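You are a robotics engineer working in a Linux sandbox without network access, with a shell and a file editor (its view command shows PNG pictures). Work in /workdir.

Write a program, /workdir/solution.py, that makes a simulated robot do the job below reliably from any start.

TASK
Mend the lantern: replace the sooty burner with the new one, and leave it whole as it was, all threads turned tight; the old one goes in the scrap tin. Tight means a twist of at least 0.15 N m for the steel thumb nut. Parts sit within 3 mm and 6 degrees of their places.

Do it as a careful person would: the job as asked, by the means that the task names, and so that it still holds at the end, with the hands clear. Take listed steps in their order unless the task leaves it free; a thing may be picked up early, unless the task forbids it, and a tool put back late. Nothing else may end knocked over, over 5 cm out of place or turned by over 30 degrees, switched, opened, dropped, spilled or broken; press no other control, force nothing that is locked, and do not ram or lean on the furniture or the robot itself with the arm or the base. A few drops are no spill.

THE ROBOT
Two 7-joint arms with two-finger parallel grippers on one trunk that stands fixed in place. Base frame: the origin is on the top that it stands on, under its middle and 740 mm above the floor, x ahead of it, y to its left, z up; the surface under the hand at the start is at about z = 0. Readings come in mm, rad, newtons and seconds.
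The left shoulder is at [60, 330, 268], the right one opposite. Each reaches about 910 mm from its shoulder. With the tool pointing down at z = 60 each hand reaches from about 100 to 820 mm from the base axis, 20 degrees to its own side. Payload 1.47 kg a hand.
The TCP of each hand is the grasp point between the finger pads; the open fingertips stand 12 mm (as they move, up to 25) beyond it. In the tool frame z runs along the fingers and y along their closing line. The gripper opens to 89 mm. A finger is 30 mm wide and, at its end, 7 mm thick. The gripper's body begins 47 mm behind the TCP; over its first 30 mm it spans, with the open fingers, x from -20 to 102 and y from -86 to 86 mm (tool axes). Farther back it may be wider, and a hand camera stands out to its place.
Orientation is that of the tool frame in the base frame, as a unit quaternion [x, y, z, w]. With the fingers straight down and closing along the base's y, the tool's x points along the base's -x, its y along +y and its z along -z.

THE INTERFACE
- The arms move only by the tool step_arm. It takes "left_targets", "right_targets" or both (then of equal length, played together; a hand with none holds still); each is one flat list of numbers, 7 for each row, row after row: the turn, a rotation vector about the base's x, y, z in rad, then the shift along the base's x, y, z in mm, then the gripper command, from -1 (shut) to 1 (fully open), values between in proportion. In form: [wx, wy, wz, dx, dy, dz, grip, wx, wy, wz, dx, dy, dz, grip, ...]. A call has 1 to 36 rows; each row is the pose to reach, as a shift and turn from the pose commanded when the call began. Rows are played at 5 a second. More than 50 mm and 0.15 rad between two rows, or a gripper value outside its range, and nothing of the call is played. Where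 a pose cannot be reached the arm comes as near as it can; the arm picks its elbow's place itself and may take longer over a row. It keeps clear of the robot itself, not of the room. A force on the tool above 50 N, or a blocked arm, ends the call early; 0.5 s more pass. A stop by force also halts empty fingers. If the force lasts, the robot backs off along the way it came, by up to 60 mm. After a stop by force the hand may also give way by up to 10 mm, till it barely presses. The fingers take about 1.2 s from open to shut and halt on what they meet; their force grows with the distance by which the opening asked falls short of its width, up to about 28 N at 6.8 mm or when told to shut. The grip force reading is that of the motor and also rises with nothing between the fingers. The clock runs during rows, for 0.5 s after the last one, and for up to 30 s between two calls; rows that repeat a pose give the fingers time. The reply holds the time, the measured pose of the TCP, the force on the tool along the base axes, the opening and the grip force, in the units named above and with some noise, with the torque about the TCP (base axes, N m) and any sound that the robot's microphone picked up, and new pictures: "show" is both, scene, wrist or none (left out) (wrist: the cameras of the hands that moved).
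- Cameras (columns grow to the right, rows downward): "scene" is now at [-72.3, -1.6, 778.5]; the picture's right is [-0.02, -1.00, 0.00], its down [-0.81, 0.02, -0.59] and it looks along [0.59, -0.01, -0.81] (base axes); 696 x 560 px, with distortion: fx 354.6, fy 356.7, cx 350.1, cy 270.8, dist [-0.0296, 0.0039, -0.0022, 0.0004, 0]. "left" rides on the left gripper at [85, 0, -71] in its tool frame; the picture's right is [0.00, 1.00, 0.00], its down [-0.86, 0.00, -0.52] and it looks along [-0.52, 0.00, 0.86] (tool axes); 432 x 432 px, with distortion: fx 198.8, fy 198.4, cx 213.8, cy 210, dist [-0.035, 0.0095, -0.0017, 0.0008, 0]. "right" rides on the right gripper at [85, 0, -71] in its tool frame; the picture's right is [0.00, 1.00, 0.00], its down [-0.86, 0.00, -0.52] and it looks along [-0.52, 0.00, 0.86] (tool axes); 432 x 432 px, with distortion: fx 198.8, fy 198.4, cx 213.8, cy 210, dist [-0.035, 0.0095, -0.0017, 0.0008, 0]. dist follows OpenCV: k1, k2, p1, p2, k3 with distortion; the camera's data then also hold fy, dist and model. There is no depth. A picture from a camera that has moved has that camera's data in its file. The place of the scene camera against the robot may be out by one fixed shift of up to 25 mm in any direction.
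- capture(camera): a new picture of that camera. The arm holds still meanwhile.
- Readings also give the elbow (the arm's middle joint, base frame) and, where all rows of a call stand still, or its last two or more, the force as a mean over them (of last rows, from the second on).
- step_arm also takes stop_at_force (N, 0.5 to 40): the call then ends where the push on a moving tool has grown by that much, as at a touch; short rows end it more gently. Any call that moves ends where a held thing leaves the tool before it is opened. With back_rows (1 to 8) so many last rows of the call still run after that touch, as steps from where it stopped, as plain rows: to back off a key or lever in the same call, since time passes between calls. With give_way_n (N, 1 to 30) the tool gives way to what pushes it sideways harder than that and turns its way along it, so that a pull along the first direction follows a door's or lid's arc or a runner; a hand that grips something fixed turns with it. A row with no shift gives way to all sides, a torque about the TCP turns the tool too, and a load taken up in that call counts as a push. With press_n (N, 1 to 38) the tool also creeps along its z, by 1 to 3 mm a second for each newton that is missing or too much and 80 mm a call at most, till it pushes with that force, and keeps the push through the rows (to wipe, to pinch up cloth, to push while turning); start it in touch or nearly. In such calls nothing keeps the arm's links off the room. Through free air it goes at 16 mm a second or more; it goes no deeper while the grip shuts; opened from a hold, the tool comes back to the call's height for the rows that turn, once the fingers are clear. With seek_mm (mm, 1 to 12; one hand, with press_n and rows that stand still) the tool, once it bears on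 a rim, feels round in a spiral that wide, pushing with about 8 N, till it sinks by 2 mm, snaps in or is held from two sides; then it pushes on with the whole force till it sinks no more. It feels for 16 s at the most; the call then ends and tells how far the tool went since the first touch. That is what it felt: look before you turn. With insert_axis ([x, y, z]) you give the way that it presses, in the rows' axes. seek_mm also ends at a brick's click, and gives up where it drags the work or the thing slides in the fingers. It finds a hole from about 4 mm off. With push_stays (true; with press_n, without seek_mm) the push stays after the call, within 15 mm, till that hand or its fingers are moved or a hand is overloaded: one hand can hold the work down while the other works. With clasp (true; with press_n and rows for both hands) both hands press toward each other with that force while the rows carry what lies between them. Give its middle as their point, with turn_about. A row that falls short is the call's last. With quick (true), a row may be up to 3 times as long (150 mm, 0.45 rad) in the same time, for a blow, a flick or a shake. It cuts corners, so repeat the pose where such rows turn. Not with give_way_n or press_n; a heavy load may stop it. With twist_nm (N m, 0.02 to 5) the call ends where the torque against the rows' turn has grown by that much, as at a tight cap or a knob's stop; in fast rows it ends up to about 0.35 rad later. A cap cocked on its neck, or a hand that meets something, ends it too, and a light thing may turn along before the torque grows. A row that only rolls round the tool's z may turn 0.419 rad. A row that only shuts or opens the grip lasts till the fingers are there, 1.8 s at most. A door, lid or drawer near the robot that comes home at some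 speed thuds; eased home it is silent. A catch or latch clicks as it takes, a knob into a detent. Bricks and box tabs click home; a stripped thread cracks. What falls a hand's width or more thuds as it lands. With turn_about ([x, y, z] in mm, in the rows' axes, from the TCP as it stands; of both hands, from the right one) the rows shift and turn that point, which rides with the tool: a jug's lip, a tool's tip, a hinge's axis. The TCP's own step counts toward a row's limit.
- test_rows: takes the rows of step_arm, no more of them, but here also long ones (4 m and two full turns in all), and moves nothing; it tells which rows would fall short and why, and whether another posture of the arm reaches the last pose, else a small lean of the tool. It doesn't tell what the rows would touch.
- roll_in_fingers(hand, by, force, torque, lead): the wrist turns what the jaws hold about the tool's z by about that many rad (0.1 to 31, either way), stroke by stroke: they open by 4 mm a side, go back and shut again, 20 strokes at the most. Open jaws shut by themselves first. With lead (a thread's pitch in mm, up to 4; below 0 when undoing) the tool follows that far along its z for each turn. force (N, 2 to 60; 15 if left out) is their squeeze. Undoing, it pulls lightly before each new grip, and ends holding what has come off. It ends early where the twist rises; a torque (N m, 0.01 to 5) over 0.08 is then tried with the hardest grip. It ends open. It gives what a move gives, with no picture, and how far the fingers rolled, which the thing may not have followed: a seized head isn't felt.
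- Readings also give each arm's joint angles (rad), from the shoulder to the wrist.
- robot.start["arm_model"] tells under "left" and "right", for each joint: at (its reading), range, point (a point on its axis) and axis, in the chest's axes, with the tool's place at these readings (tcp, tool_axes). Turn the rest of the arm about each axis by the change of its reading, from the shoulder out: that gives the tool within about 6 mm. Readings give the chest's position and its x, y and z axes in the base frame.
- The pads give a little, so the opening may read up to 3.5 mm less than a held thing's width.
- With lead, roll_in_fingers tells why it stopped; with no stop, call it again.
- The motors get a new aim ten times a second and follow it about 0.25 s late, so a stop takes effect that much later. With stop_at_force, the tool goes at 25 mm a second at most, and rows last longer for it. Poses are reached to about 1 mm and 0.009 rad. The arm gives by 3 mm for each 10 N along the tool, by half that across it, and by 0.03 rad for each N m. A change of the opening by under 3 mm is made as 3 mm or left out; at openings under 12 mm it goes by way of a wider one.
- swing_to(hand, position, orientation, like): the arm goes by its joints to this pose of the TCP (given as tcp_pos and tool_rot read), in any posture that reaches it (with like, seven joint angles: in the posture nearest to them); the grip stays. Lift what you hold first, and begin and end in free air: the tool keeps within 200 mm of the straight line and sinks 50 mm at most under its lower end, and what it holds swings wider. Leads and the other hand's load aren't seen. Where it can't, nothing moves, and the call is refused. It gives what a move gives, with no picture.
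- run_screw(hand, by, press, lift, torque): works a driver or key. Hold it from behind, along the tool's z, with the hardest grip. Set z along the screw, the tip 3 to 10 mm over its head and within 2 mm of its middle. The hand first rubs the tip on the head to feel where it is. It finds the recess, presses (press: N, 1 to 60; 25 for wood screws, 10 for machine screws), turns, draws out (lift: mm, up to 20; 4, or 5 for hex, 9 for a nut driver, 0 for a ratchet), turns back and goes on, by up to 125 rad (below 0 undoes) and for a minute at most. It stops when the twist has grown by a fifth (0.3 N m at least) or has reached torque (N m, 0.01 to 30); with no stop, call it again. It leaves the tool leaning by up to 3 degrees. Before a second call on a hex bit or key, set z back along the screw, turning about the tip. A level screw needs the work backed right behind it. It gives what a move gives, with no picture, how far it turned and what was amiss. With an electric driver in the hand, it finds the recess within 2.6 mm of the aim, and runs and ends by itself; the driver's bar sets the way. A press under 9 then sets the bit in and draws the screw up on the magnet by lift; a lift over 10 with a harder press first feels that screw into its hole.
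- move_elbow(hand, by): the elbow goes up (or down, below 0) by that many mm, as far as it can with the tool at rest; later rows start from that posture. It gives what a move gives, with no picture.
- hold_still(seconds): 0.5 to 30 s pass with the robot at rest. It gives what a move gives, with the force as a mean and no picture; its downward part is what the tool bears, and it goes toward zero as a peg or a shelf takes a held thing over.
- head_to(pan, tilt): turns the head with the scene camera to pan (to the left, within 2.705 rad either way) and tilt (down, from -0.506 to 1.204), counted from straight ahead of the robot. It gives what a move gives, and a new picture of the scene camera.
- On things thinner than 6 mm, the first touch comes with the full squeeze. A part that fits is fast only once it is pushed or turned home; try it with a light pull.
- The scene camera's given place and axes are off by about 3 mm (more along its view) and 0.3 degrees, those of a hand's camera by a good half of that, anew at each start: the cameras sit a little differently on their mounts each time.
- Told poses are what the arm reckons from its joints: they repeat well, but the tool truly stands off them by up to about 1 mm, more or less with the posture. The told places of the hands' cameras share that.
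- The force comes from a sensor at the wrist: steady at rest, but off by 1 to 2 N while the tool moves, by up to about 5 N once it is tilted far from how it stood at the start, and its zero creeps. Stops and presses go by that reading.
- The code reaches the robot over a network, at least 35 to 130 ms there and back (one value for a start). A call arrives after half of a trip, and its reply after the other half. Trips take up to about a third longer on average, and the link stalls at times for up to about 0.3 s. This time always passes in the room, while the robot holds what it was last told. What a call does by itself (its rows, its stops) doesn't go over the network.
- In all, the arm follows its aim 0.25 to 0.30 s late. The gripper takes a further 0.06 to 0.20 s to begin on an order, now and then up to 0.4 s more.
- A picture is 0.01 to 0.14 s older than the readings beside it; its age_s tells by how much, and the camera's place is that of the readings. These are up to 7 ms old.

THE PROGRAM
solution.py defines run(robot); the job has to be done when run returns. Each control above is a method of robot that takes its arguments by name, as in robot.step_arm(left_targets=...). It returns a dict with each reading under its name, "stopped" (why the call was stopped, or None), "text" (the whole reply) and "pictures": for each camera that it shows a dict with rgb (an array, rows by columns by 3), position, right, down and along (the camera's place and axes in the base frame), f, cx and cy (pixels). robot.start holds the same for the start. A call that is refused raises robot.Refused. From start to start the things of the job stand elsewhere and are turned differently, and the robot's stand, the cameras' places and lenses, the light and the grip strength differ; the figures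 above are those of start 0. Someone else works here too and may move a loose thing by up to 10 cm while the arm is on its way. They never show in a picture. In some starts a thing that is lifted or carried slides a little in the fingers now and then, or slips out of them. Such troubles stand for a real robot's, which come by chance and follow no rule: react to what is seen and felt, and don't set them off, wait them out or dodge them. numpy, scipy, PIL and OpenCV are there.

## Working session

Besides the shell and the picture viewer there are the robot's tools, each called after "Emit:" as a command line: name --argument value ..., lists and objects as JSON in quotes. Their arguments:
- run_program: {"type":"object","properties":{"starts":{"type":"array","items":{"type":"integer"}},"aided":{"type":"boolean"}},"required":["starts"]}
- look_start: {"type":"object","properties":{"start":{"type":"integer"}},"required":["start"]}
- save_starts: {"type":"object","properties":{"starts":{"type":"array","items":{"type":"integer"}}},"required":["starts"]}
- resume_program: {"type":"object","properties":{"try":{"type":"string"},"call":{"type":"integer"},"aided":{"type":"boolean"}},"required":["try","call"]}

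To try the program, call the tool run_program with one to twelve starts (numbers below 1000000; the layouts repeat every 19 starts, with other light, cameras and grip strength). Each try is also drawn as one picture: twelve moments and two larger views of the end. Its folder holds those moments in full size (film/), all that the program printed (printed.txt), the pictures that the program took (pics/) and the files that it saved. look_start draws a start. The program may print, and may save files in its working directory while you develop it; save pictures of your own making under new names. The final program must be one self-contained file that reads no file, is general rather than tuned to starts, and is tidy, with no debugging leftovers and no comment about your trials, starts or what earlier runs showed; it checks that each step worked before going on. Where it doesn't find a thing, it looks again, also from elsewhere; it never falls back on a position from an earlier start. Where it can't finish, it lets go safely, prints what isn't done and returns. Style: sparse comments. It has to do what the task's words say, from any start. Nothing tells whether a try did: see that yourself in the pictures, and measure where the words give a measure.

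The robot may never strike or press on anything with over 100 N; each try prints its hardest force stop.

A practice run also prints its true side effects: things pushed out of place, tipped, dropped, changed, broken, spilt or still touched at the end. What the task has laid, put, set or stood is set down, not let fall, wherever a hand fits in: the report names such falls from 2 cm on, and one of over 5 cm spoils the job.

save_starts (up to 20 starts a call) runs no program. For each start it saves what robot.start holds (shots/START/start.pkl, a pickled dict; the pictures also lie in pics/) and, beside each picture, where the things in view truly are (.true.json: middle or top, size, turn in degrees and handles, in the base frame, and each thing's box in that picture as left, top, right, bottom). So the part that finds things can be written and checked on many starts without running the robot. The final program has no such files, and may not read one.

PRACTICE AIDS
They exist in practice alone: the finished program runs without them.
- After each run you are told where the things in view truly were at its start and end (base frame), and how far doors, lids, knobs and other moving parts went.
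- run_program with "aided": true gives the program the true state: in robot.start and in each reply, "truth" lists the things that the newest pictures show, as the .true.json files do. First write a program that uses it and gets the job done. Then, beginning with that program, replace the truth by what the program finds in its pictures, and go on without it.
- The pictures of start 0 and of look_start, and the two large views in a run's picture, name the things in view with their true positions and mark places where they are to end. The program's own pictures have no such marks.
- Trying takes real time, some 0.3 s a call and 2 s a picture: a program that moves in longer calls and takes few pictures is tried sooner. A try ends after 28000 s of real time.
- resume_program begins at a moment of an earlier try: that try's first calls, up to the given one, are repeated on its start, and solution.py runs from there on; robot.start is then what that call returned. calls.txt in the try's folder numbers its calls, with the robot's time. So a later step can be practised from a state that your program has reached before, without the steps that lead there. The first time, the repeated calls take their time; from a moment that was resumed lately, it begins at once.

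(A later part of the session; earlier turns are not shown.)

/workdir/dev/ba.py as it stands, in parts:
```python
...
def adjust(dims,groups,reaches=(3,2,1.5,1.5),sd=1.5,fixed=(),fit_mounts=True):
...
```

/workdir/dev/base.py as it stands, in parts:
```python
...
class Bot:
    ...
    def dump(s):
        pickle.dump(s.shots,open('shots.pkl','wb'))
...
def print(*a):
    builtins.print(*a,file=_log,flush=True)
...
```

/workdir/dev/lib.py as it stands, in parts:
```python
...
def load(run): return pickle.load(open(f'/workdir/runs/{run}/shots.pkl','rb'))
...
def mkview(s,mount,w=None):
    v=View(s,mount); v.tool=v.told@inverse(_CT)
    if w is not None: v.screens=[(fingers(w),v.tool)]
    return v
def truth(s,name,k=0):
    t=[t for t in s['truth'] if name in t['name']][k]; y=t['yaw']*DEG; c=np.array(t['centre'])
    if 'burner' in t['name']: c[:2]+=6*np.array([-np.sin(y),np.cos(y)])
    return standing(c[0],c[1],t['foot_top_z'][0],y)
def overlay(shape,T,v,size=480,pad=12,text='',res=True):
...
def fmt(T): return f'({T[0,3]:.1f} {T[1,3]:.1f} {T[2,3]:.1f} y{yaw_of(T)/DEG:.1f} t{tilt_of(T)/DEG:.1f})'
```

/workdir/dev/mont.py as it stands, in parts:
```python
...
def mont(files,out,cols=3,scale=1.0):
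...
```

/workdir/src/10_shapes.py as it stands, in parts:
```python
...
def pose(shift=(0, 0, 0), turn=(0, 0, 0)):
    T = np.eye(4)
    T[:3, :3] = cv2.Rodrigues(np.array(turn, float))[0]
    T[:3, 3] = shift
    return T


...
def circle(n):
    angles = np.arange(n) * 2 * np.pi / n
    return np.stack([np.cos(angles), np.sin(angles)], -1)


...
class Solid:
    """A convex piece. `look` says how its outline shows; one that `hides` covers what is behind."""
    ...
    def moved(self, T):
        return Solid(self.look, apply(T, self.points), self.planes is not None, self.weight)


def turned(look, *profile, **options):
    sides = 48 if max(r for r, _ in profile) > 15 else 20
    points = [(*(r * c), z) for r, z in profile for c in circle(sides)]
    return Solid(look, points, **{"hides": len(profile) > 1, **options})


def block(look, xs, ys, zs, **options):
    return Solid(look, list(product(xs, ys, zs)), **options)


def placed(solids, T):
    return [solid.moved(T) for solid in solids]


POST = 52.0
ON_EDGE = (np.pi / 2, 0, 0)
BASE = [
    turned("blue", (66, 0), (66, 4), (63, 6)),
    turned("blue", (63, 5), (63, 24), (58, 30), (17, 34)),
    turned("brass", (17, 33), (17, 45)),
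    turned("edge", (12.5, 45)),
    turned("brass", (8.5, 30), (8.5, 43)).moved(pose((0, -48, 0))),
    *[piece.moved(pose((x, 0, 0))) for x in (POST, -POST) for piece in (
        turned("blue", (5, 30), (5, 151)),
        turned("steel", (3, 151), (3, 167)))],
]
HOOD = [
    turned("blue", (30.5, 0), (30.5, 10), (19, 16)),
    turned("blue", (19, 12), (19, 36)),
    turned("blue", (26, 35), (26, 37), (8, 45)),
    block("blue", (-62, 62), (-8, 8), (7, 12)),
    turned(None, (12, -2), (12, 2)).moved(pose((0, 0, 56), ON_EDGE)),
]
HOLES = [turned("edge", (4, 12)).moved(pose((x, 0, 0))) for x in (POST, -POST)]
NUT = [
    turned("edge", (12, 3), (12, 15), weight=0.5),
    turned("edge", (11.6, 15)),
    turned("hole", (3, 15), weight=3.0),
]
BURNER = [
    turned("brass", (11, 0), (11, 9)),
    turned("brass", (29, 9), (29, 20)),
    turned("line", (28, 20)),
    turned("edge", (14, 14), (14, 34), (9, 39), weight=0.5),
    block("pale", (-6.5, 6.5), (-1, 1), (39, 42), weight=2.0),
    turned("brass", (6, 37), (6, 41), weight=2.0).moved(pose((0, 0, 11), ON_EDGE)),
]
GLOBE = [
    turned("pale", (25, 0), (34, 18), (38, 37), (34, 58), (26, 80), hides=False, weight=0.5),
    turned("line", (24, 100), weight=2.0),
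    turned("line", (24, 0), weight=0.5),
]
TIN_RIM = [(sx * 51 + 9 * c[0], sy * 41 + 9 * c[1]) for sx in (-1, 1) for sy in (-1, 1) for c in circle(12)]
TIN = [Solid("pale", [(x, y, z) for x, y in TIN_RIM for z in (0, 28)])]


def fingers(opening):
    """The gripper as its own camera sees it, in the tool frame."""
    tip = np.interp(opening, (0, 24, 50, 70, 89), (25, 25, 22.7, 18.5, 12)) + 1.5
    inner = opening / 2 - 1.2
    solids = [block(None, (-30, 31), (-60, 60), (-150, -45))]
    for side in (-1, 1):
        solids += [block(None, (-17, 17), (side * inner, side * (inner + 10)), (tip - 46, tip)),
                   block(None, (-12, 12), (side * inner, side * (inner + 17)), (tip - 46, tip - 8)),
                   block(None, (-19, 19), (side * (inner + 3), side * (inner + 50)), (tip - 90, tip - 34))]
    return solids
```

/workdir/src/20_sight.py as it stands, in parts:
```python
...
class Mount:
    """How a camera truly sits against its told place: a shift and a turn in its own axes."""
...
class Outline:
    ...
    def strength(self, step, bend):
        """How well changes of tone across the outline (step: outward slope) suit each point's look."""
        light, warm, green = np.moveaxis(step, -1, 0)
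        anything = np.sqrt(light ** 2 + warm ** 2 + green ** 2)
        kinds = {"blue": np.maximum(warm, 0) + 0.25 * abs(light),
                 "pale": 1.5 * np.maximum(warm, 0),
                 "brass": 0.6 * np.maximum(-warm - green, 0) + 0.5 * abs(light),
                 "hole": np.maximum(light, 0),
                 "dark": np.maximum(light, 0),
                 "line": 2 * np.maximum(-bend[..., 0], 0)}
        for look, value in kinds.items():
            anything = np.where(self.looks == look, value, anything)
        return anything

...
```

View /workdir/dev/a.png

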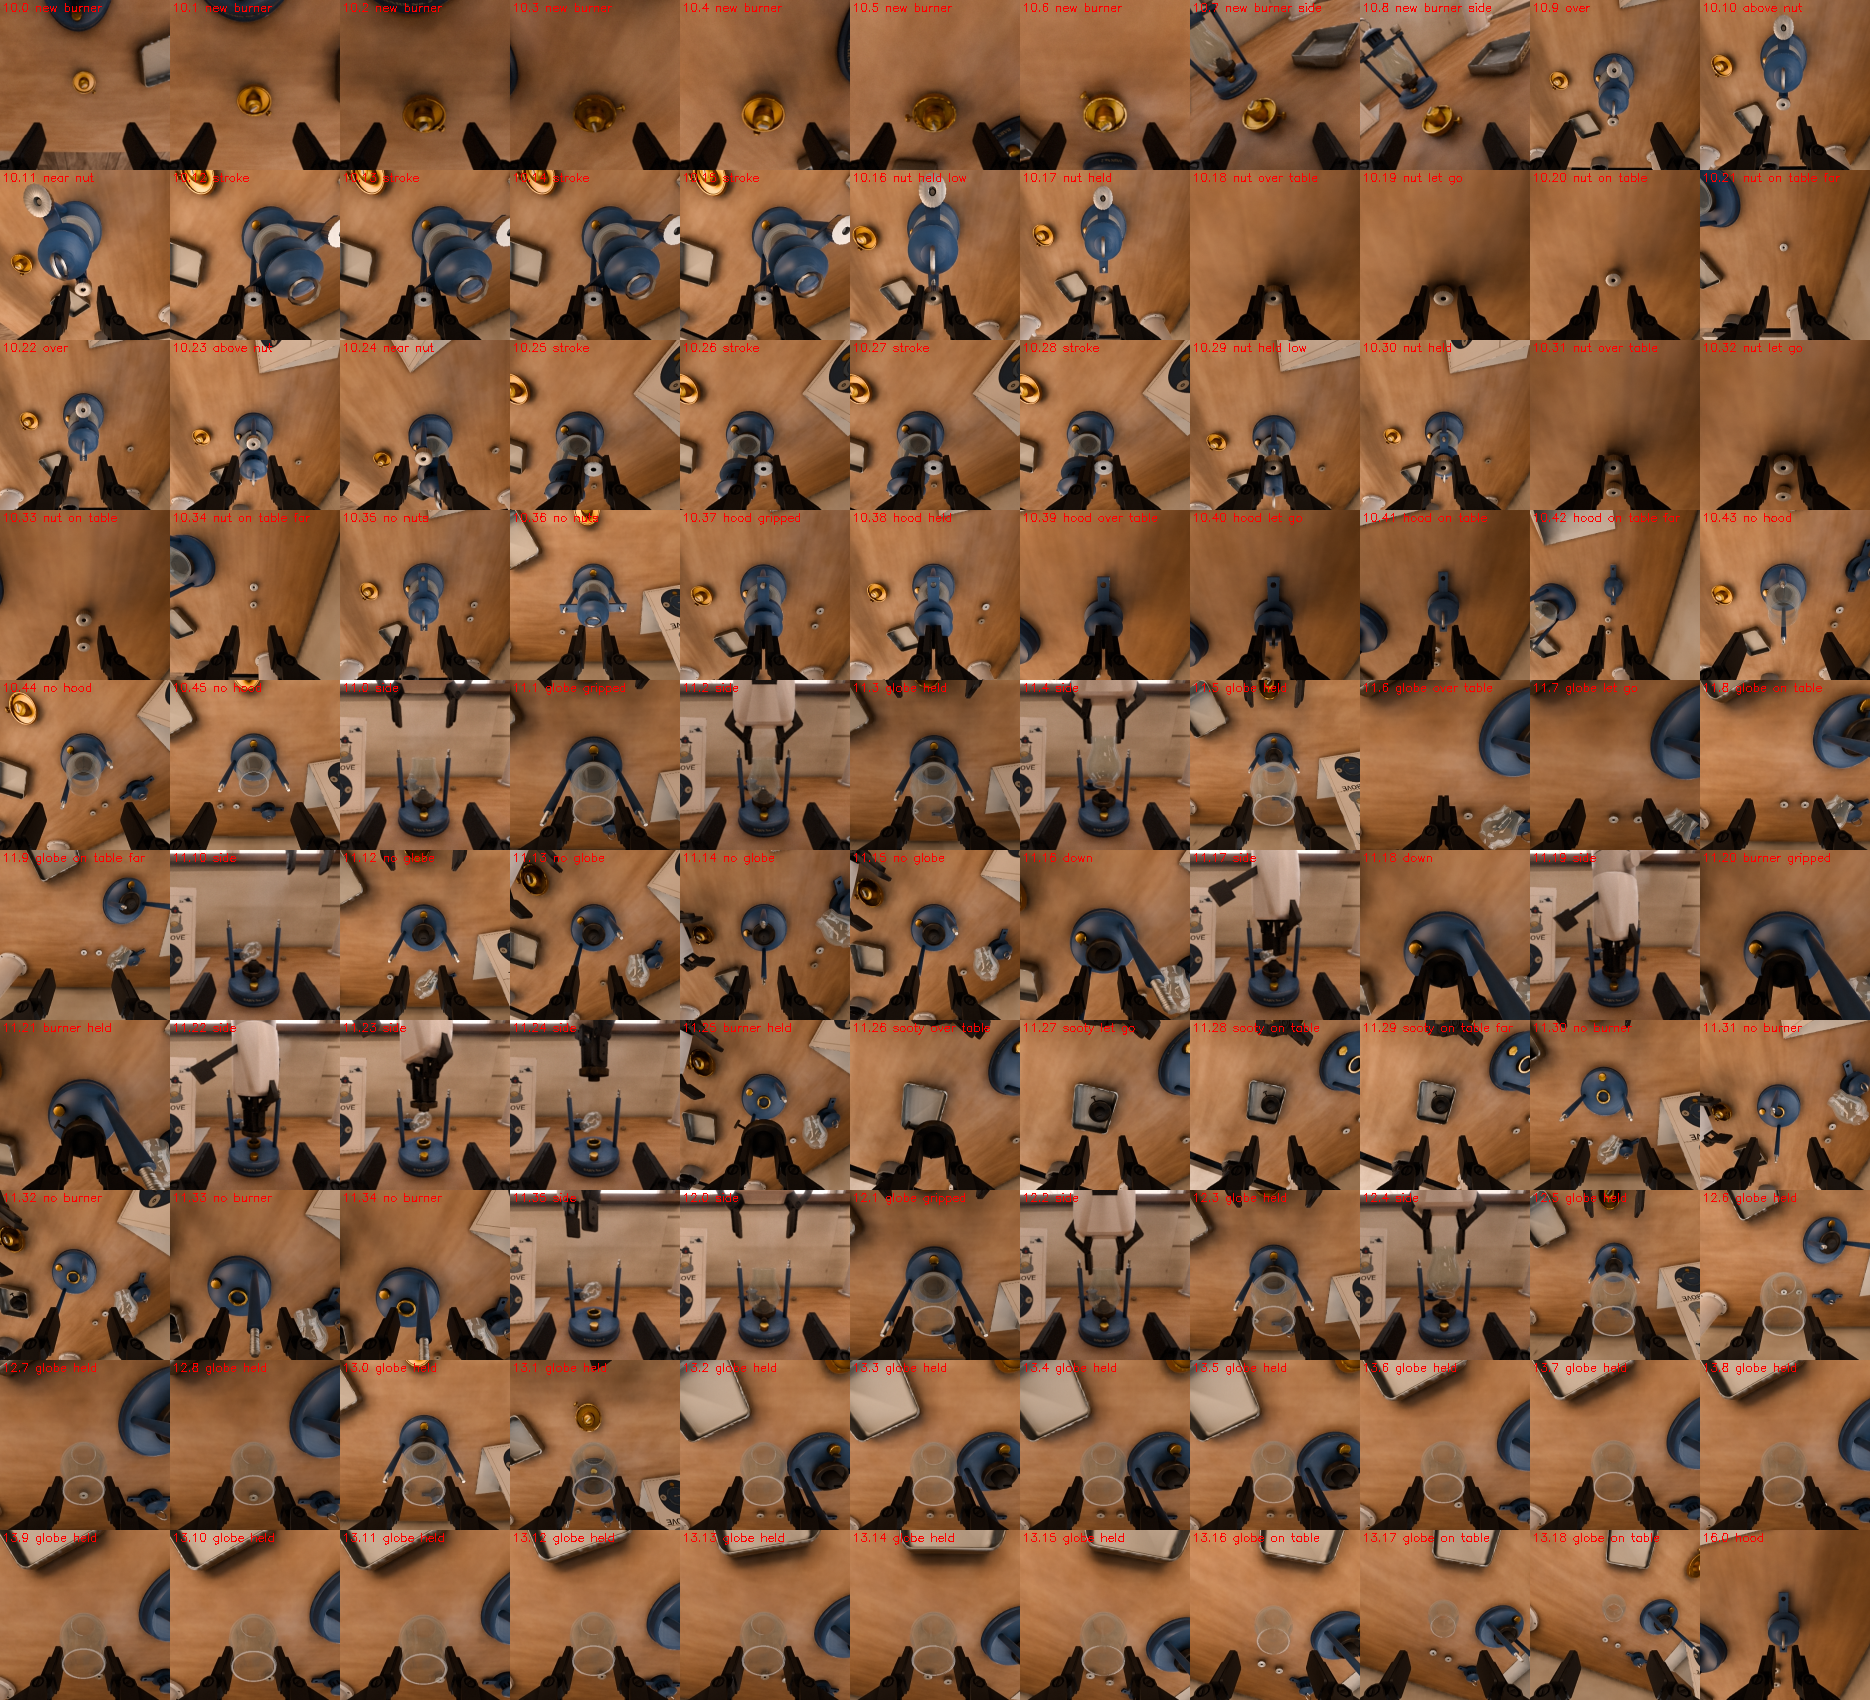

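```bash
cd /workdir && cat > dev/v8.py <<'EOF'
from ba import *
def fing(d):
    i=44.4; out=[]
    for s in (-1,1):
        out+=[block('dark',(-14.1,14),(s*i,s*(i+3)),(-25,9.9)),
              block('dark',(-14,14.6),(s*(i+2),s*(i+8)),(-28,10.45)),
              block('dark',(-9,9),(s*(i+5),s*(i+13.1)),(-35,-1.3)),
              block(None,(-20,20),(s*(i-3),s*(i+50)),(-80,-20))]
    return out
def base(d):
    out=[turned("blue",(d['r0'],0),(d['r0'],3)),turned("blue",(d['r1'],3),(d['r1'],d['z1']),(d['r2'],d['z2']),(17,d['z3'])),
      turned("brass",(d['fr'],28),(d['fr'],d['fz'])).moved(pose((0,-d['fy'],0))),turned("brass",(d['lr'],33),(d['lr'],d['lz'])),turned("hole",(d['li'],d['lz']))]
    for x in (52,-52):
        out+=placed([turned("blue",(d['pr'],26),(d['pr'],d['pt'])),turned("edge",(d['tr'],151),(d['tr'],d['tz']))],pose((x,0,0)))
    return out
def hood(d):
    return [turned("blue",(d['sr0'],0),(d['sr'],d['sz']),(d['cr'],d['cz'])),turned("blue",(d['cr'],12),(d['cr'],36)),turned("blue",(d['kr'],d['k0']),(d['kr'],d['k1']),(d['k2'],d['k3'])),block("blue",(-d['bx'],d['bx']),(-d['by'],d['by']),(d['b0'],d['b1'])),turned("edge",(d['ir'],-0.5),(d['ir'],0.5),(d['ir']-2,2),(d['ir']-2,-2),hides=False).moved(pose((0,0,d['iz']),ON_EDGE))]
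def hoodh(d): return hood(d)+[turned("edge",(d['or'],d['b1'])).moved(pose((x,0,0))) for x in (52,-52)]
def nut(d): return [turned("edge",(d['n0'],d['nz']),(d['nr'],d['nt'])),turned("hole",(d['hr'],15))]
def burn(d):
    return [turned("brass",(11,0),(11,9)),turned("brass",(d['ur0'],d['uz0']),(d['ur'],d['uz']),hides=False),turned(None,(27,9),(27,13)),
    turned("edge",(d['dr'],20),(d['dr'],d['dz']),(d['dr2'],d['dz2'])),block("pale",(-d['wx'],d['wx']),(-d['wy'],d['wy']),(39,42)),turned("brass",(d['gr'],d['g0']),(d['gr'],41)).moved(pose((0,0,d['gz']),ON_EDGE))]
def soot(d):
    o=burn(d)
    for s in o: s.look=s.look and 'hole'
    return o
def globe(d):
    return [turned("pale",(d['a0'],0),(d['a1'],12),(d['a2'],25),(d['a3'],38),(d['a4'],52),(d['a5'],66),hides=False),turned("line",(d['at'],d['az'])),turned("line",(d['ab'],0))]
def tin(d):
    return [Solid("pale",[(sx*(d['tx']-d['tc'])+d['tc']*c[0],sy*(d['ty']-d['tc'])+d['tc']*c[1],z) for sx in(-1,1) for sy in(-1,1) for c in circle(12) for z in (0,d['th'])])]
def l_hood(d): return base(d)+placed(hood(d),pose((0,0,144)))+placed(soot(d),pose((0,0,36)))
def l_all(d): return l_hood(d)+placed(nut(d),pose((52,0,156)))+placed(nut(d),pose((-52,0,156)))
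def l_globe(d): return l_soot(d)+placed(globe(d),pose((0,0,50)))
def l_soot(d): return base(d)+placed(soot(d),pose((0,0,36)))
dims=dict(r0=66,r1=64,z1=22,r2=56,z2=30,z3=35,fr=8.2,fz=42.5,fy=45,lr=17,lz=45,li=12.5,pr=5,pt=151,tr=3,tz=167,sr0=30,sr=29.7,sz=13,cr=19,cz=18,kr=26,k0=36,k1=37,k2=8,k3=45,bx=62,by=8,b0=7,b1=12,ir=12,iz=56,n0=11.8,nz=3,nr=11.8,nt=15,hr=3.1,ur0=28.2,uz0=8.5,ur=29.2,uz=20.5,dr=14,dz=32,dr2=9,dz2=39,wx=6,wy=1.1,gr=5.8,g0=37.5,gz=11.5,a0=25,a1=31,a2=36,a3=38,a4=36,a5=31,at=24,az=100,ab=24,tx=60,ty=50,tc=9,th=28); dims['or']=4
cal=pickle.load(open('dev/cal.pkl','rb'))[1]; M={h:Mount(1.5,0.003) for h in HANDS}
for h in HANDS: M[h].error=cal['17',h].copy()
R={r:load(f'0{r}_start17') for r in (10,11,12,13,20,22)}
G=[]
def grp(make,name,items,k=0,free=(9,9,0.5,0,0,1)):
    V=[mkview(R[r][i],M['left' if h=='l' else 'right'],w) for r,i,h,w in items]
    G.append(dict(make=make,T=truth(R[items[0][0]][items[0][1]],name,k),views=V,free=free))
for h,i in (('left',0),('right',1)):
    v=mkview(R[22][i],M[h]); G.append(dict(make=fing,T=v.tool,views=[v],free=[0]*6))
grp(l_all,'base',[(22,i,'r',R[22][i]['w']) for i in range(2,9)])
grp(burn,'new',[(22,i,'l',R[22][i]['w']) for i in range(9,15)]+[(10,i,'l',89) for i in range(1,9)])
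grp(nut,'nut',[(10,19,'r',28),(10,20,'r',28)],free=(9,9,.5,0,0,0))
grp(l_hood,'base',[(10,35,'r',28),(10,36,'r',28)])
grp(hoodh,'hood',[(10,40,'r',20),(10,41,'r',20),(10,42,'r',20)])
grp(l_globe,'base',[(10,43,'r',89),(10,44,'r',89),(10,45,'r',89),(11,0,'l',89)])
grp(globe,'globe',[(13,16,'r',64),(13,17,'r',64),(13,18,'r',64)],free=(9,9,.5,0,0,0))
grp(l_soot,'base',[(11,i,'r',38) for i in (12,13,14,15,16)]+[(11,10,'l',89)])
grp(base,'base',[(11,i,'r',50) for i in (30,31,32,33,34)]+[(11,35,'l',89)])
grp(tin,'scrap tin',[(11,i,'r',44) for i in (27,28,29)]+[(22,15,'l',28),(22,9,'l',89),(10,7,'l',89)])
adjust(dims,G,(3,3,2,2,1.5,1.5,1.5),sd=1.0)
for m in M.values(): print(m.error[:3],m.error[3:]/DEG)
for g in G[2:]: print(g['make'].__name__,fmt(g['T']))
sel=[(3,12),(3,3),(4,0),(4,1),(5,1),(6,0),(6,1),(7,2),(7,3),(8,0),(8,1),(9,4),(10,3),(10,5),(11,0),(11,5)]
mont([overlay(G[a]['make'](dims),G[a]['T'],G[a]['views'][b]) for a,b in sel],'dev/a.png',4,0.85)
EOF
time python dev/v8.py
```

```text
median |r| 0.743
median |r| 0.42
median |r| 0.344
median |r| 0.325
median |r| 0.306
median |r| 0.293
median |r| 0.284
r0=65.50(0.05) r1=65.57(0.05) z1=16.41(0.25) r2=60.03(0.19) z2=29.60(0.28) z3=35.00(1.00) fr=8.41(0.09) fz=42.21(0.27) fy=44.85(0.09) lr=17.33(0.12) lz=46.09(0.19) li=13.27(0.09) pr=5.26(0.02) pt=150.97(0.12) tr=2.66(0.02) tz=167.55(0.09) sr0=29.17(0.07) sr=30.49(0.06) sz=12.85(0.40) cr=19.00(1.00) cz=18.00(1.00) kr=25.93(0.06) k0=38.10(0.30) k1=38.28(0.24) k2=8.00(1.00) k3=45.00(1.00) bx=61.57(0.12) by=7.97(0.06) b0=8.18(0.33) b1=13.27(0.27) ir=12.22(0.08) iz=56.68(0.22) n0=11.46(0.11) nz=4.79(0.40) nr=11.94(0.07) nt=16.32(0.26) hr=3.10(1.00) ur0=28.33(0.07) uz0=8.96(0.19) ur=29.32(0.04) uz=20.54(0.10) dr=13.85(0.04) dz=30.91(0.16) dr2=7.95(0.45) dz2=38.82(0.52) wx=5.73(0.10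) wy=1.35(0.05) gr=5.95(0.08) g0=38.80(0.09) gz=11.94(0.15) a0=22.96(0.62) a1=31.00(1.00) a2=34.72(0.23) a3=38.15(0.13) a4=36.50(0.12) a5=31.91(0.17) at=23.27(0.05) az=101.22(0.16) ab=24.31(0.12) tx=60.48(0.14) ty=49.55(0.09) tc=12.42(0.39) th=29.50(0.31) or=3.67(0.10)
[0.02 0.61 3.56] [ 0.04 -0.08  0.04]
[ 0.5   0.38 -0.19] [-0.07  0.15  0.05]
l_all (505.5 -81.1 -0.8 y178.8 t0.0)
burn (493.9 93.5 0.4 y-135.8 t0.0)
nut (558.0 -81.0 156.0 y180.0 t0.0)
l_hood (505.9 -81.1 -0.9 y-179.6 t0.0)
hoodh (559.9 -278.9 -1.1 y179.7 t0.0)
l_globe (506.3 -81.0 0.1 y-179.7 t0.0)
globe (340.4 -120.3 -0.9 y175.0 t0.0)
l_soot (506.3 -81.0 -0.1 y-179.6 t0.0)
base (506.0 -81.0 -0.4 y-179.7 t0.0)
tin (299.1 35.7 -0.9 y-158.3 t0.0)
real	0m43.263s
user	0m55.704s
sys	0m0.623s
```

View /workdir/dev/a.png

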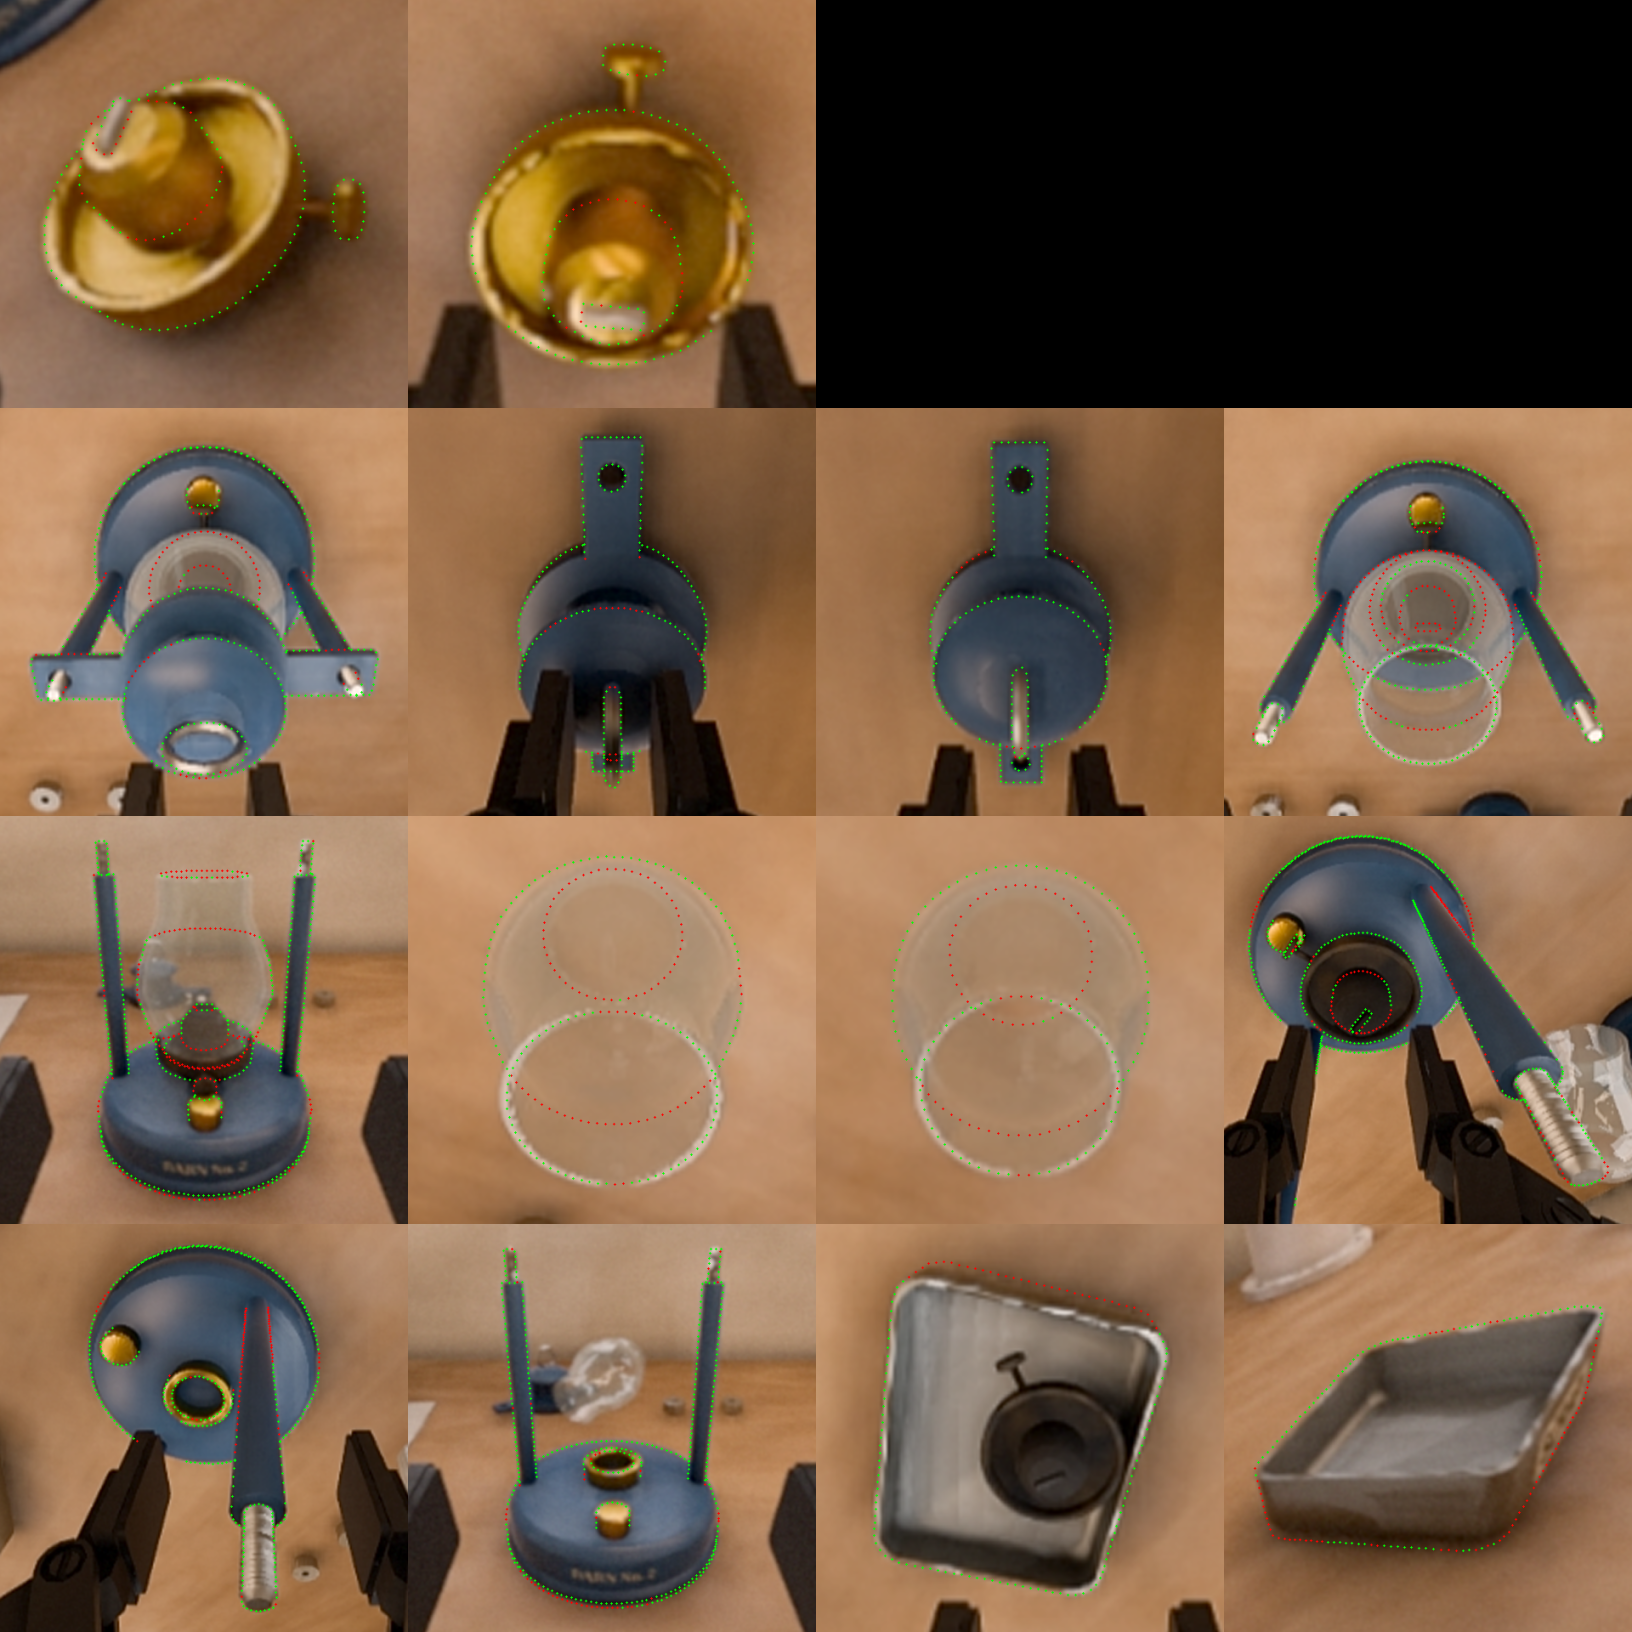

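```bash
cd /workdir && python - <<'EOF'
p='src/10_shapes.py'; s=open(p).read()
a=s.index('POST = 52.0'); b=s.index('def fingers')
s=s[:a]+'''POST = 52.0
ON_EDGE = (np.pi / 2, 0, 0)
BASE = [
    turned("blue", (65.7, 0), (65.7, 3)),
    turned("blue", (64.5, 3), (64.5, 22), (60, 29.6), (17, 35)),
    turned("brass", (8.4, 28), (8.4, 42)).moved(pose((0, -45, 0))),
    *[piece.moved(pose((x, 0, 0))) for x in (POST, -POST) for piece in (
        turned("blue", (5.1, 26), (5.1, 151)),
        turned("edge", (2.8, 151), (2.8, 167)))],
]
COLLAR = [turned("brass", (17.2, 33), (17.2, 45.5)), turned("hole", (13, 45.5))]
HOOD = [
    turned("blue", (29.5, 0), (30.2, 12), (19, 18)),
    turned("blue", (19, 12), (19, 36.5)),
    turned("blue", (26, 36.5), (26, 37.3), (8, 45)),
    block("blue", (-61.8, 61.8), (-8, 8), (7, 12), weight=1.5),
    turned(None, (10, -2), (12, 0), (10, 2)).moved(pose((0, 0, 56), ON_EDGE)),
]
HOLES = [turned("edge", (3.8, 12), weight=2.0).moved(pose((x, 0, 0))) for x in (POST, -POST)]
NUT = [
    turned("edge", (11.7, 4), (11.8, 14.9), weight=0.4),
    turned("edge", (11.7, 15)),
    turned("hole", (3.1, 15), weight=4.0),
]
BURNER = [
    turned("brass", (11, 0), (11, 9)),
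    turned("brass", (28.3, 9), (29.3, 20.4), hides=False),
    turned(None, (28, 9), (28, 13)),
    turned("edge", (13.9, 14), (13.9, 31), (8, 39), weight=0.3),
    block("pale", (-5.8, 5.8), (-1.3, 1.3), (39, 42)),
    turned("brass", (5.9, 38.3), (5.9, 41.3), weight=2.5).moved(pose((0, 0, 11.8), ON_EDGE)),
]
SOOTY = [Solid("hole" if solid.look == "brass" else None, solid.points, solid.planes is not None, solid.weight)
         for solid in BURNER]
GLOBE = [
    turned("glass", (25, 0), (31, 12), (35, 25), (38, 38), (36.5, 52), (32, 66), hides=False, weight=0.4),
    turned("line", (23.5, 100.3), weight=2.0),
]
TIN_RIM = [(sx * 49 + 11 * x, sy * 39 + 11 * y) for sx in (-1, 1) for sy in (-1, 1) for x, y in circle(12)]
TIN = [Solid("edge", [(x, y, 28) for x, y in TIN_RIM], hides=False)]
OPEN_FINGERS = [piece for side in (-1, 1) for piece in (
    block("dark", (-14.1, 14), (side * 44.4, side * 47.4), (-25, 9.9)),
    block("dark", (-14, 14.6), (side * 46.4, side * 52.4), (-28, 10.45)),
    block("dark", (-9, 9), (side * 49.4, side * 57.5), (-35, -1.3)),
    block(None, (-20, 20), (side * 41.4, side * 95), (-80, -20)))]


'''+s[b:]
open(p,'w').write(s)
p='src/20_sight.py'; s=open(p).read()
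s=s.replace('''                 "brass":''','''                 "glass": 4 * np.maximum(warm, 0),
                 "brass":''').replace('"line": 2 *','"line": 4 *')
open(p,'w').write(s)
EOF
cat > dev/e22.py <<'EOF'
def run(robot):
    out={'start':{k:v for k,v in robot.start.items()},'head':[]}
    for pan,tilt in ((1.1,0.95),(2.2,0.95),(-1.1,0.95),(-2.2,0.95),(0,0.95)):
        r=robot.head_to(pan=pan,tilt=tilt); out['head'].append(r)
    pickle.dump(out,open('shots.pkl','wb'))
EOF
cat dev/base.py dev/e22.py > solution.py
```

```text
(no output)
```

Emit:
run_program --starts '[0,1,2,3,4,5,6,7,8,9]' --aided true

```text
start 0: the program ran to its end; ended at 11 s after 5 calls; force stops 0; side effects: none; picture: runs/023_start0/film.png
truly, at the start (base frame, mm): lantern base middle [647.0, 75.0, 84.0], turned -151.0 degrees; new burner middle [400.0, -20.0, 21.0], turned 110.0 degrees; lantern globe middle [647.0, 75.0, 100.0], turned -151.0 degrees; lantern hood middle [647.0, 75.0, 178.0], turned -151.0 degrees; steel thumb nut middle [693.0, 100.0, 163.0], turned -151.0 degrees; steel thumb nut middle [602.0, 50.0, 163.0], turned -151.0 degrees; sooty burner middle [644.0, 80.0, 57.0], turned -151.0 degrees; lan scrap top [268.0, 45.0, 4.0], turned -172.0 degrees; scrap tin middle [268.0, 45.0, 14.0], turned -172.0 degrees
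truly, at the end (base frame, mm): lantern base middle [647.0, 75.0, 84.0], turned -151.0 degrees; new burner middle [400.0, -20.0, 21.0], turned 110.0 degrees; lantern globe middle [647.0, 75.0, 100.0], turned -151.0 degrees; lantern hood middle [647.0, 75.0, 178.0], turned -151.0 degrees; steel thumb nut middle [693.0, 100.0, 163.0], turned -151.0 degrees; steel thumb nut middle [602.0, 50.0, 163.0], turned -151.0 degrees; sooty burner middle [644.0, 80.0, 57.0], turned -151.0 degrees; lan scrap top [268.0, 45.0, 4.0], turned -172.0 degrees; scrap tin middle [268.0, 45.0, 14.0], turned -172.0 degrees

start 1: the program ran to its end; ended at 12 s after 5 calls; force stops 0; side effects: none; picture: runs/023_start1/film.png
truly, at the start (base frame, mm): lantern base middle [330.0, 72.0, 84.0], turned -134.0 degrees; new burner middle [128.0, 25.0, 21.0], turned -80.0 degrees; lantern globe middle [330.0, 72.0, 100.0], turned -134.0 degrees; lantern hood middle [330.0, 72.0, 178.0], turned -134.0 degrees; steel thumb nut middle [366.0, 110.0, 163.0], turned -134.0 degrees; steel thumb nut middle [294.0, 35.0, 163.0], turned -134.0 degrees; sooty burner middle [325.0, 77.0, 57.0], turned -134.0 degrees; lan scrap top [66.0, -136.0, 4.0], turned -148.0 degrees; lantern leaflet middle [608.0, 4.0, 133.0], turned -138.0 degrees
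truly, at the end (base frame, mm): lantern base middle [330.0, 72.0, 84.0], turned -134.0 degrees; new burner middle [128.0, 25.0, 21.0], turned -80.0 degrees; lantern globe middle [330.0, 72.0, 100.0], turned -134.0 degrees; lantern hood middle [330.0, 72.0, 178.0], turned -134.0 degrees; steel thumb nut middle [366.0, 110.0, 163.0], turned -134.0 degrees; steel thumb nut middle [294.0, 35.0, 163.0], turned -134.0 degrees; sooty burner middle [325.0, 77.0, 57.0], turned -134.0 degrees; lan scrap top [66.0, -136.0, 4.0], turned -148.0 degrees; lantern leaflet middle [608.0, 4.0, 133.0], turned -138.0 degrees

start 2: the program ran to its end; ended at 12 s after 5 calls; force stops 0; side effects: none; picture: runs/023_start2/film.png
truly, at the start (base frame, mm): lantern base middle [684.0, 33.0, 84.0], turned -131.0 degrees; new burner middle [445.0, -33.0, 21.0], turned -134.0 degrees; lantern globe middle [684.0, 33.0, 100.0], turned -131.0 degrees; lantern hood middle [684.0, 33.0, 178.0], turned -131.0 degrees; steel thumb nut middle [718.0, 72.0, 163.0], turned -131.0 degrees; steel thumb nut middle [650.0, -7.0, 163.0], turned -131.0 degrees; sooty burner middle [679.0, 37.0, 57.0], turned -131.0 degrees; lan scrap top [297.0, 103.0, 4.0], turned 149.0 degrees; scrap tin middle [297.0, 103.0, 14.0], turned 149.0 degrees; lantern leaflet middle [752.0, -297.0, 133.0], turned 168.0 degrees
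truly, at the end (base frame, mm): lantern base middle [684.0, 33.0, 84.0], turned -131.0 degrees; new burner middle [445.0, -33.0, 21.0], turned -134.0 degrees; lantern globe middle [684.0, 33.0, 100.0], turned -131.0 degrees; lantern hood middle [684.0, 33.0, 178.0], turned -131.0 degrees; steel thumb nut middle [718.0, 72.0, 163.0], turned -131.0 degrees; steel thumb nut middle [650.0, -7.0, 163.0], turned -131.0 degrees; sooty burner middle [679.0, 37.0, 57.0], turned -131.0 degrees; lan scrap top [297.0, 103.0, 4.0], turned 149.0 degrees; scrap tin middle [297.0, 103.0, 14.0], turned 149.0 degrees; lantern leaflet middle [752.0, -297.0, 133.0], turned 168.0 degrees

start 3: the program ran to its end; ended at 11 s after 5 calls; force stops 0; side effects: none; picture: runs/023_start3/film.png
truly, at the start (base frame, mm): lantern base middle [38.0, 187.0, 84.0], turned -101.0 degrees; new burner middle [212.0, 52.0, 21.0], turned 144.0 degrees; lantern globe middle [38.0, 187.0, 100.0], turned -101.0 degrees; lantern hood middle [38.0, 187.0, 178.0], turned -101.0 degrees; steel thumb nut middle [48.0, 238.0, 163.0], turned -101.0 degrees; steel thumb nut middle [28.0, 136.0, 163.0], turned -101.0 degrees; sooty burner middle [32.0, 189.0, 57.0], turned -101.0 degrees; lan scrap top [83.0, -143.0, 4.0], turned -105.0 degrees; lantern leaflet middle [350.0, 487.0, 133.0], turned -88.0 degrees
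truly, at the end (base frame, mm): lantern base middle [38.0, 187.0, 84.0], turned -101.0 degrees; new burner middle [212.0, 52.0, 21.0], turned 144.0 degrees; lantern globe middle [38.0, 187.0, 100.0], turned -101.0 degrees; lantern hood middle [38.0, 187.0, 178.0], turned -101.0 degrees; steel thumb nut middle [48.0, 238.0, 163.0], turned -101.0 degrees; steel thumb nut middle [28.0, 136.0, 163.0], turned -101.0 degrees; sooty burner middle [32.0, 189.0, 57.0], turned -101.0 degrees; lan scrap top [83.0, -143.0, 4.0], turned -105.0 degrees; lantern leaflet middle [350.0, 487.0, 133.0], turned -88.0 degrees

start 4: the program ran to its end; ended at 11 s after 5 calls; force stops 0; side effects: none; picture: runs/023_start4/film.png
truly, at the start (base frame, mm): lantern base middle [170.0, 116.0, 84.0], turned -90.0 degrees; new burner middle [132.0, -17.0, 21.0], turned -7.0 degrees; lantern globe middle [170.0, 116.0, 100.0], turned -90.0 degrees; lantern hood middle [170.0, 116.0, 178.0], turned -90.0 degrees; steel thumb nut middle [171.0, 168.0, 163.0], turned -90.0 degrees; steel thumb nut middle [170.0, 64.0, 163.0], turned -90.0 degrees; sooty burner middle [164.0, 116.0, 57.0], turned -90.0 degrees; lan scrap top [315.0, -247.0, 4.0], turned -98.0 degrees; lantern leaflet middle [514.0, 283.0, 133.0], turned -97.0 degrees; scrap tin middle [315.0, -247.0, 14.0], turned -98.0 degrees
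truly, at the end (base frame, mm): lantern base middle [170.0, 116.0, 84.0], turned -90.0 degrees; new burner middle [132.0, -17.0, 21.0], turned -7.0 degrees; lantern globe middle [170.0, 116.0, 100.0], turned -90.0 degrees; lantern hood middle [170.0, 116.0, 178.0], turned -90.0 degrees; steel thumb nut middle [171.0, 168.0, 163.0], turned -90.0 degrees; steel thumb nut middle [170.0, 64.0, 163.0], turned -90.0 degrees; sooty burner middle [164.0, 116.0, 57.0], turned -90.0 degrees; lan scrap top [315.0, -247.0, 4.0], turned -98.0 degrees; lantern leaflet middle [514.0, 283.0, 133.0], turned -97.0 degrees; scrap tin middle [315.0, -247.0, 14.0], turned -98.0 degrees

start 5: the program ran to its end; ended at 11 s after 5 calls; force stops 0; side effects: none; picture: runs/023_start5/film.png
truly, at the start (base frame, mm): lantern base middle [191.0, 174.0, 84.0], turned -104.0 degrees; new burner middle [373.0, -96.0, 21.0], turned 145.0 degrees; lantern globe middle [191.0, 174.0, 100.0], turned -104.0 degrees; lantern hood middle [191.0, 174.0, 178.0], turned -104.0 degrees; steel thumb nut middle [204.0, 224.0, 163.0], turned -104.0 degrees; steel thumb nut middle [179.0, 123.0, 163.0], turned -104.0 degrees; sooty burner middle [185.0, 175.0, 57.0], turned -104.0 degrees; lan scrap top [218.0, -68.0, 4.0], turned -69.0 degrees; lantern leaflet middle [525.0, 373.0, 133.0], turned -99.0 degrees; scrap tin middle [218.0, -68.0, 14.0], turned -69.0 degrees
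truly, at the end (base frame, mm): lantern base middle [191.0, 174.0, 84.0], turned -104.0 degrees; new burner middle [373.0, -96.0, 21.0], turned 145.0 degrees; lantern globe middle [191.0, 174.0, 100.0], turned -104.0 degrees; lantern hood middle [191.0, 174.0, 178.0], turned -104.0 degrees; steel thumb nut middle [204.0, 224.0, 163.0], turned -104.0 degrees; steel thumb nut middle [179.0, 123.0, 163.0], turned -104.0 degrees; sooty burner middle [185.0, 175.0, 57.0], turned -104.0 degrees; lan scrap top [218.0, -68.0, 4.0], turned -69.0 degrees; lantern leaflet middle [525.0, 373.0, 133.0], turned -99.0 degrees; scrap tin middle [218.0, -68.0, 14.0], turned -69.0 degrees

start 6: the program ran to its end; ended at 11 s after 5 calls; force stops 0; side effects: none; picture: runs/023_start6/film.png
truly, at the start (base frame, mm): lantern base middle [100.0, 151.0, 84.0], turned -124.0 degrees; new burner middle [386.0, -63.0, 21.0], turned 87.0 degrees; lantern globe middle [100.0, 151.0, 100.0], turned -124.0 degrees; lantern hood middle [100.0, 151.0, 178.0], turned -124.0 degrees; steel thumb nut middle [129.0, 194.0, 163.0], turned -124.0 degrees; steel thumb nut middle [71.0, 108.0, 163.0], turned -124.0 degrees; sooty burner middle [95.0, 155.0, 57.0], turned -124.0 degrees; lan scrap top [218.0, -80.0, 4.0], turned -67.0 degrees; lantern leaflet middle [447.0, 440.0, 133.0], turned -89.0 degrees; scrap tin middle [218.0, -80.0, 14.0], turned -67.0 degrees
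truly, at the end (base frame, mm): lantern base middle [100.0, 151.0, 84.0], turned -124.0 degrees; new burner middle [386.0, -63.0, 21.0], turned 87.0 degrees; lantern globe middle [100.0, 151.0, 100.0], turned -124.0 degrees; lantern hood middle [100.0, 151.0, 178.0], turned -124.0 degrees; steel thumb nut middle [129.0, 194.0, 163.0], turned -124.0 degrees; steel thumb nut middle [71.0, 108.0, 163.0], turned -124.0 degrees; sooty burner middle [95.0, 155.0, 57.0], turned -124.0 degrees; lan scrap top [218.0, -80.0, 4.0], turned -67.0 degrees; lantern leaflet middle [447.0, 440.0, 133.0], turned -89.0 degrees; scrap tin middle [218.0, -80.0, 14.0], turned -67.0 degrees

start 7: the program ran to its end; ended at 11 s after 5 calls; force stops 0; side effects: none; picture: runs/023_start7/film.png
truly, at the start (base frame, mm): lantern base middle [620.0, -7.0, 84.0], turned -158.0 degrees; new burner middle [569.0, 137.0, 21.0], turned 82.0 degrees; lantern globe middle [620.0, -7.0, 100.0], turned -158.0 degrees; lantern hood middle [620.0, -7.0, 178.0], turned -158.0 degrees; steel thumb nut middle [668.0, 12.0, 163.0], turned -158.0 degrees; steel thumb nut middle [571.0, -26.0, 163.0], turned -158.0 degrees; sooty burner middle [617.0, -1.0, 57.0], turned -158.0 degrees; lan scrap top [401.0, 13.0, 4.0], turned 12.0 degrees; scrap tin middle [401.0, 13.0, 14.0], turned 12.0 degrees
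truly, at the end (base frame, mm): lantern base middle [620.0, -7.0, 84.0], turned -158.0 degrees; new burner middle [569.0, 137.0, 21.0], turned 82.0 degrees; lantern globe middle [620.0, -7.0, 100.0], turned -158.0 degrees; lantern hood middle [620.0, -7.0, 178.0], turned -158.0 degrees; steel thumb nut middle [668.0, 12.0, 163.0], turned -158.0 degrees; steel thumb nut middle [571.0, -26.0, 163.0], turned -158.0 degrees; sooty burner middle [617.0, -1.0, 57.0], turned -158.0 degrees; lan scrap top [401.0, 13.0, 4.0], turned 12.0 degrees; scrap tin middle [401.0, 13.0, 14.0], turned 12.0 degrees

start 8: the program ran to its end; ended at 11 s after 5 calls; force stops 0; side effects: none; picture: runs/023_start8/film.png
truly, at the start (base frame, mm): lantern base middle [234.0, 402.0, 84.0], turned -111.0 degrees; new burner middle [222.0, 235.0, 21.0], turned -176.0 degrees; lantern globe middle [234.0, 402.0, 100.0], turned -111.0 degrees; lantern hood middle [234.0, 402.0, 178.0], turned -111.0 degrees; steel thumb nut middle [253.0, 450.0, 163.0], turned -111.0 degrees; steel thumb nut middle [215.0, 354.0, 163.0], turned -111.0 degrees; sooty burner middle [228.0, 404.0, 57.0], turned -111.0 degrees; lan scrap top [34.0, 141.0, 4.0], turned -146.0 degrees
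truly, at the end (base frame, mm): lantern base middle [234.0, 402.0, 84.0], turned -111.0 degrees; new burner middle [222.0, 235.0, 21.0], turned -176.0 degrees; lantern globe middle [234.0, 402.0, 100.0], turned -111.0 degrees; lantern hood middle [234.0, 402.0, 178.0], turned -111.0 degrees; steel thumb nut middle [253.0, 450.0, 163.0], turned -111.0 degrees; steel thumb nut middle [215.0, 354.0, 163.0], turned -111.0 degrees; sooty burner middle [228.0, 404.0, 57.0], turned -111.0 degrees; lan scrap top [34.0, 141.0, 4.0], turned -146.0 degrees

start 9: the program ran to its end; ended at 11 s after 5 calls; force stops 0; side effects: none; picture: runs/023_start9/film.png
truly, at the start (base frame, mm): lantern base middle [250.0, 345.0, 84.0], turned -43.0 degrees; new burner middle [232.0, 142.0, 21.0], turned 87.0 degrees; lantern globe middle [250.0, 345.0, 100.0], turned -43.0 degrees; lantern hood middle [250.0, 345.0, 178.0], turned -43.0 degrees; steel thumb nut middle [212.0, 381.0, 163.0], turned -43.0 degrees; steel thumb nut middle [288.0, 310.0, 163.0], turned -43.0 degrees; sooty burner middle [245.0, 341.0, 57.0], turned -43.0 degrees; lan scrap top [157.0, -8.0, 4.0], turned -147.0 degrees; scrap tin middle [157.0, -8.0, 14.0], turned -147.0 degrees
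truly, at the end (base frame, mm): lantern base middle [250.0, 345.0, 84.0], turned -43.0 degrees; new burner middle [232.0, 142.0, 21.0], turned 87.0 degrees; lantern globe middle [250.0, 345.0, 100.0], turned -43.0 degrees; lantern hood middle [250.0, 345.0, 178.0], turned -43.0 degrees; steel thumb nut middle [212.0, 381.0, 163.0], turned -43.0 degrees; steel thumb nut middle [288.0, 310.0, 163.0], turned -43.0 degrees; sooty burner middle [245.0, 341.0, 57.0], turned -43.0 degrees; lan scrap top [157.0, -8.0, 4.0], turned -147.0 degrees; scrap tin middle [157.0, -8.0, 14.0], turned -147.0 degrees
```

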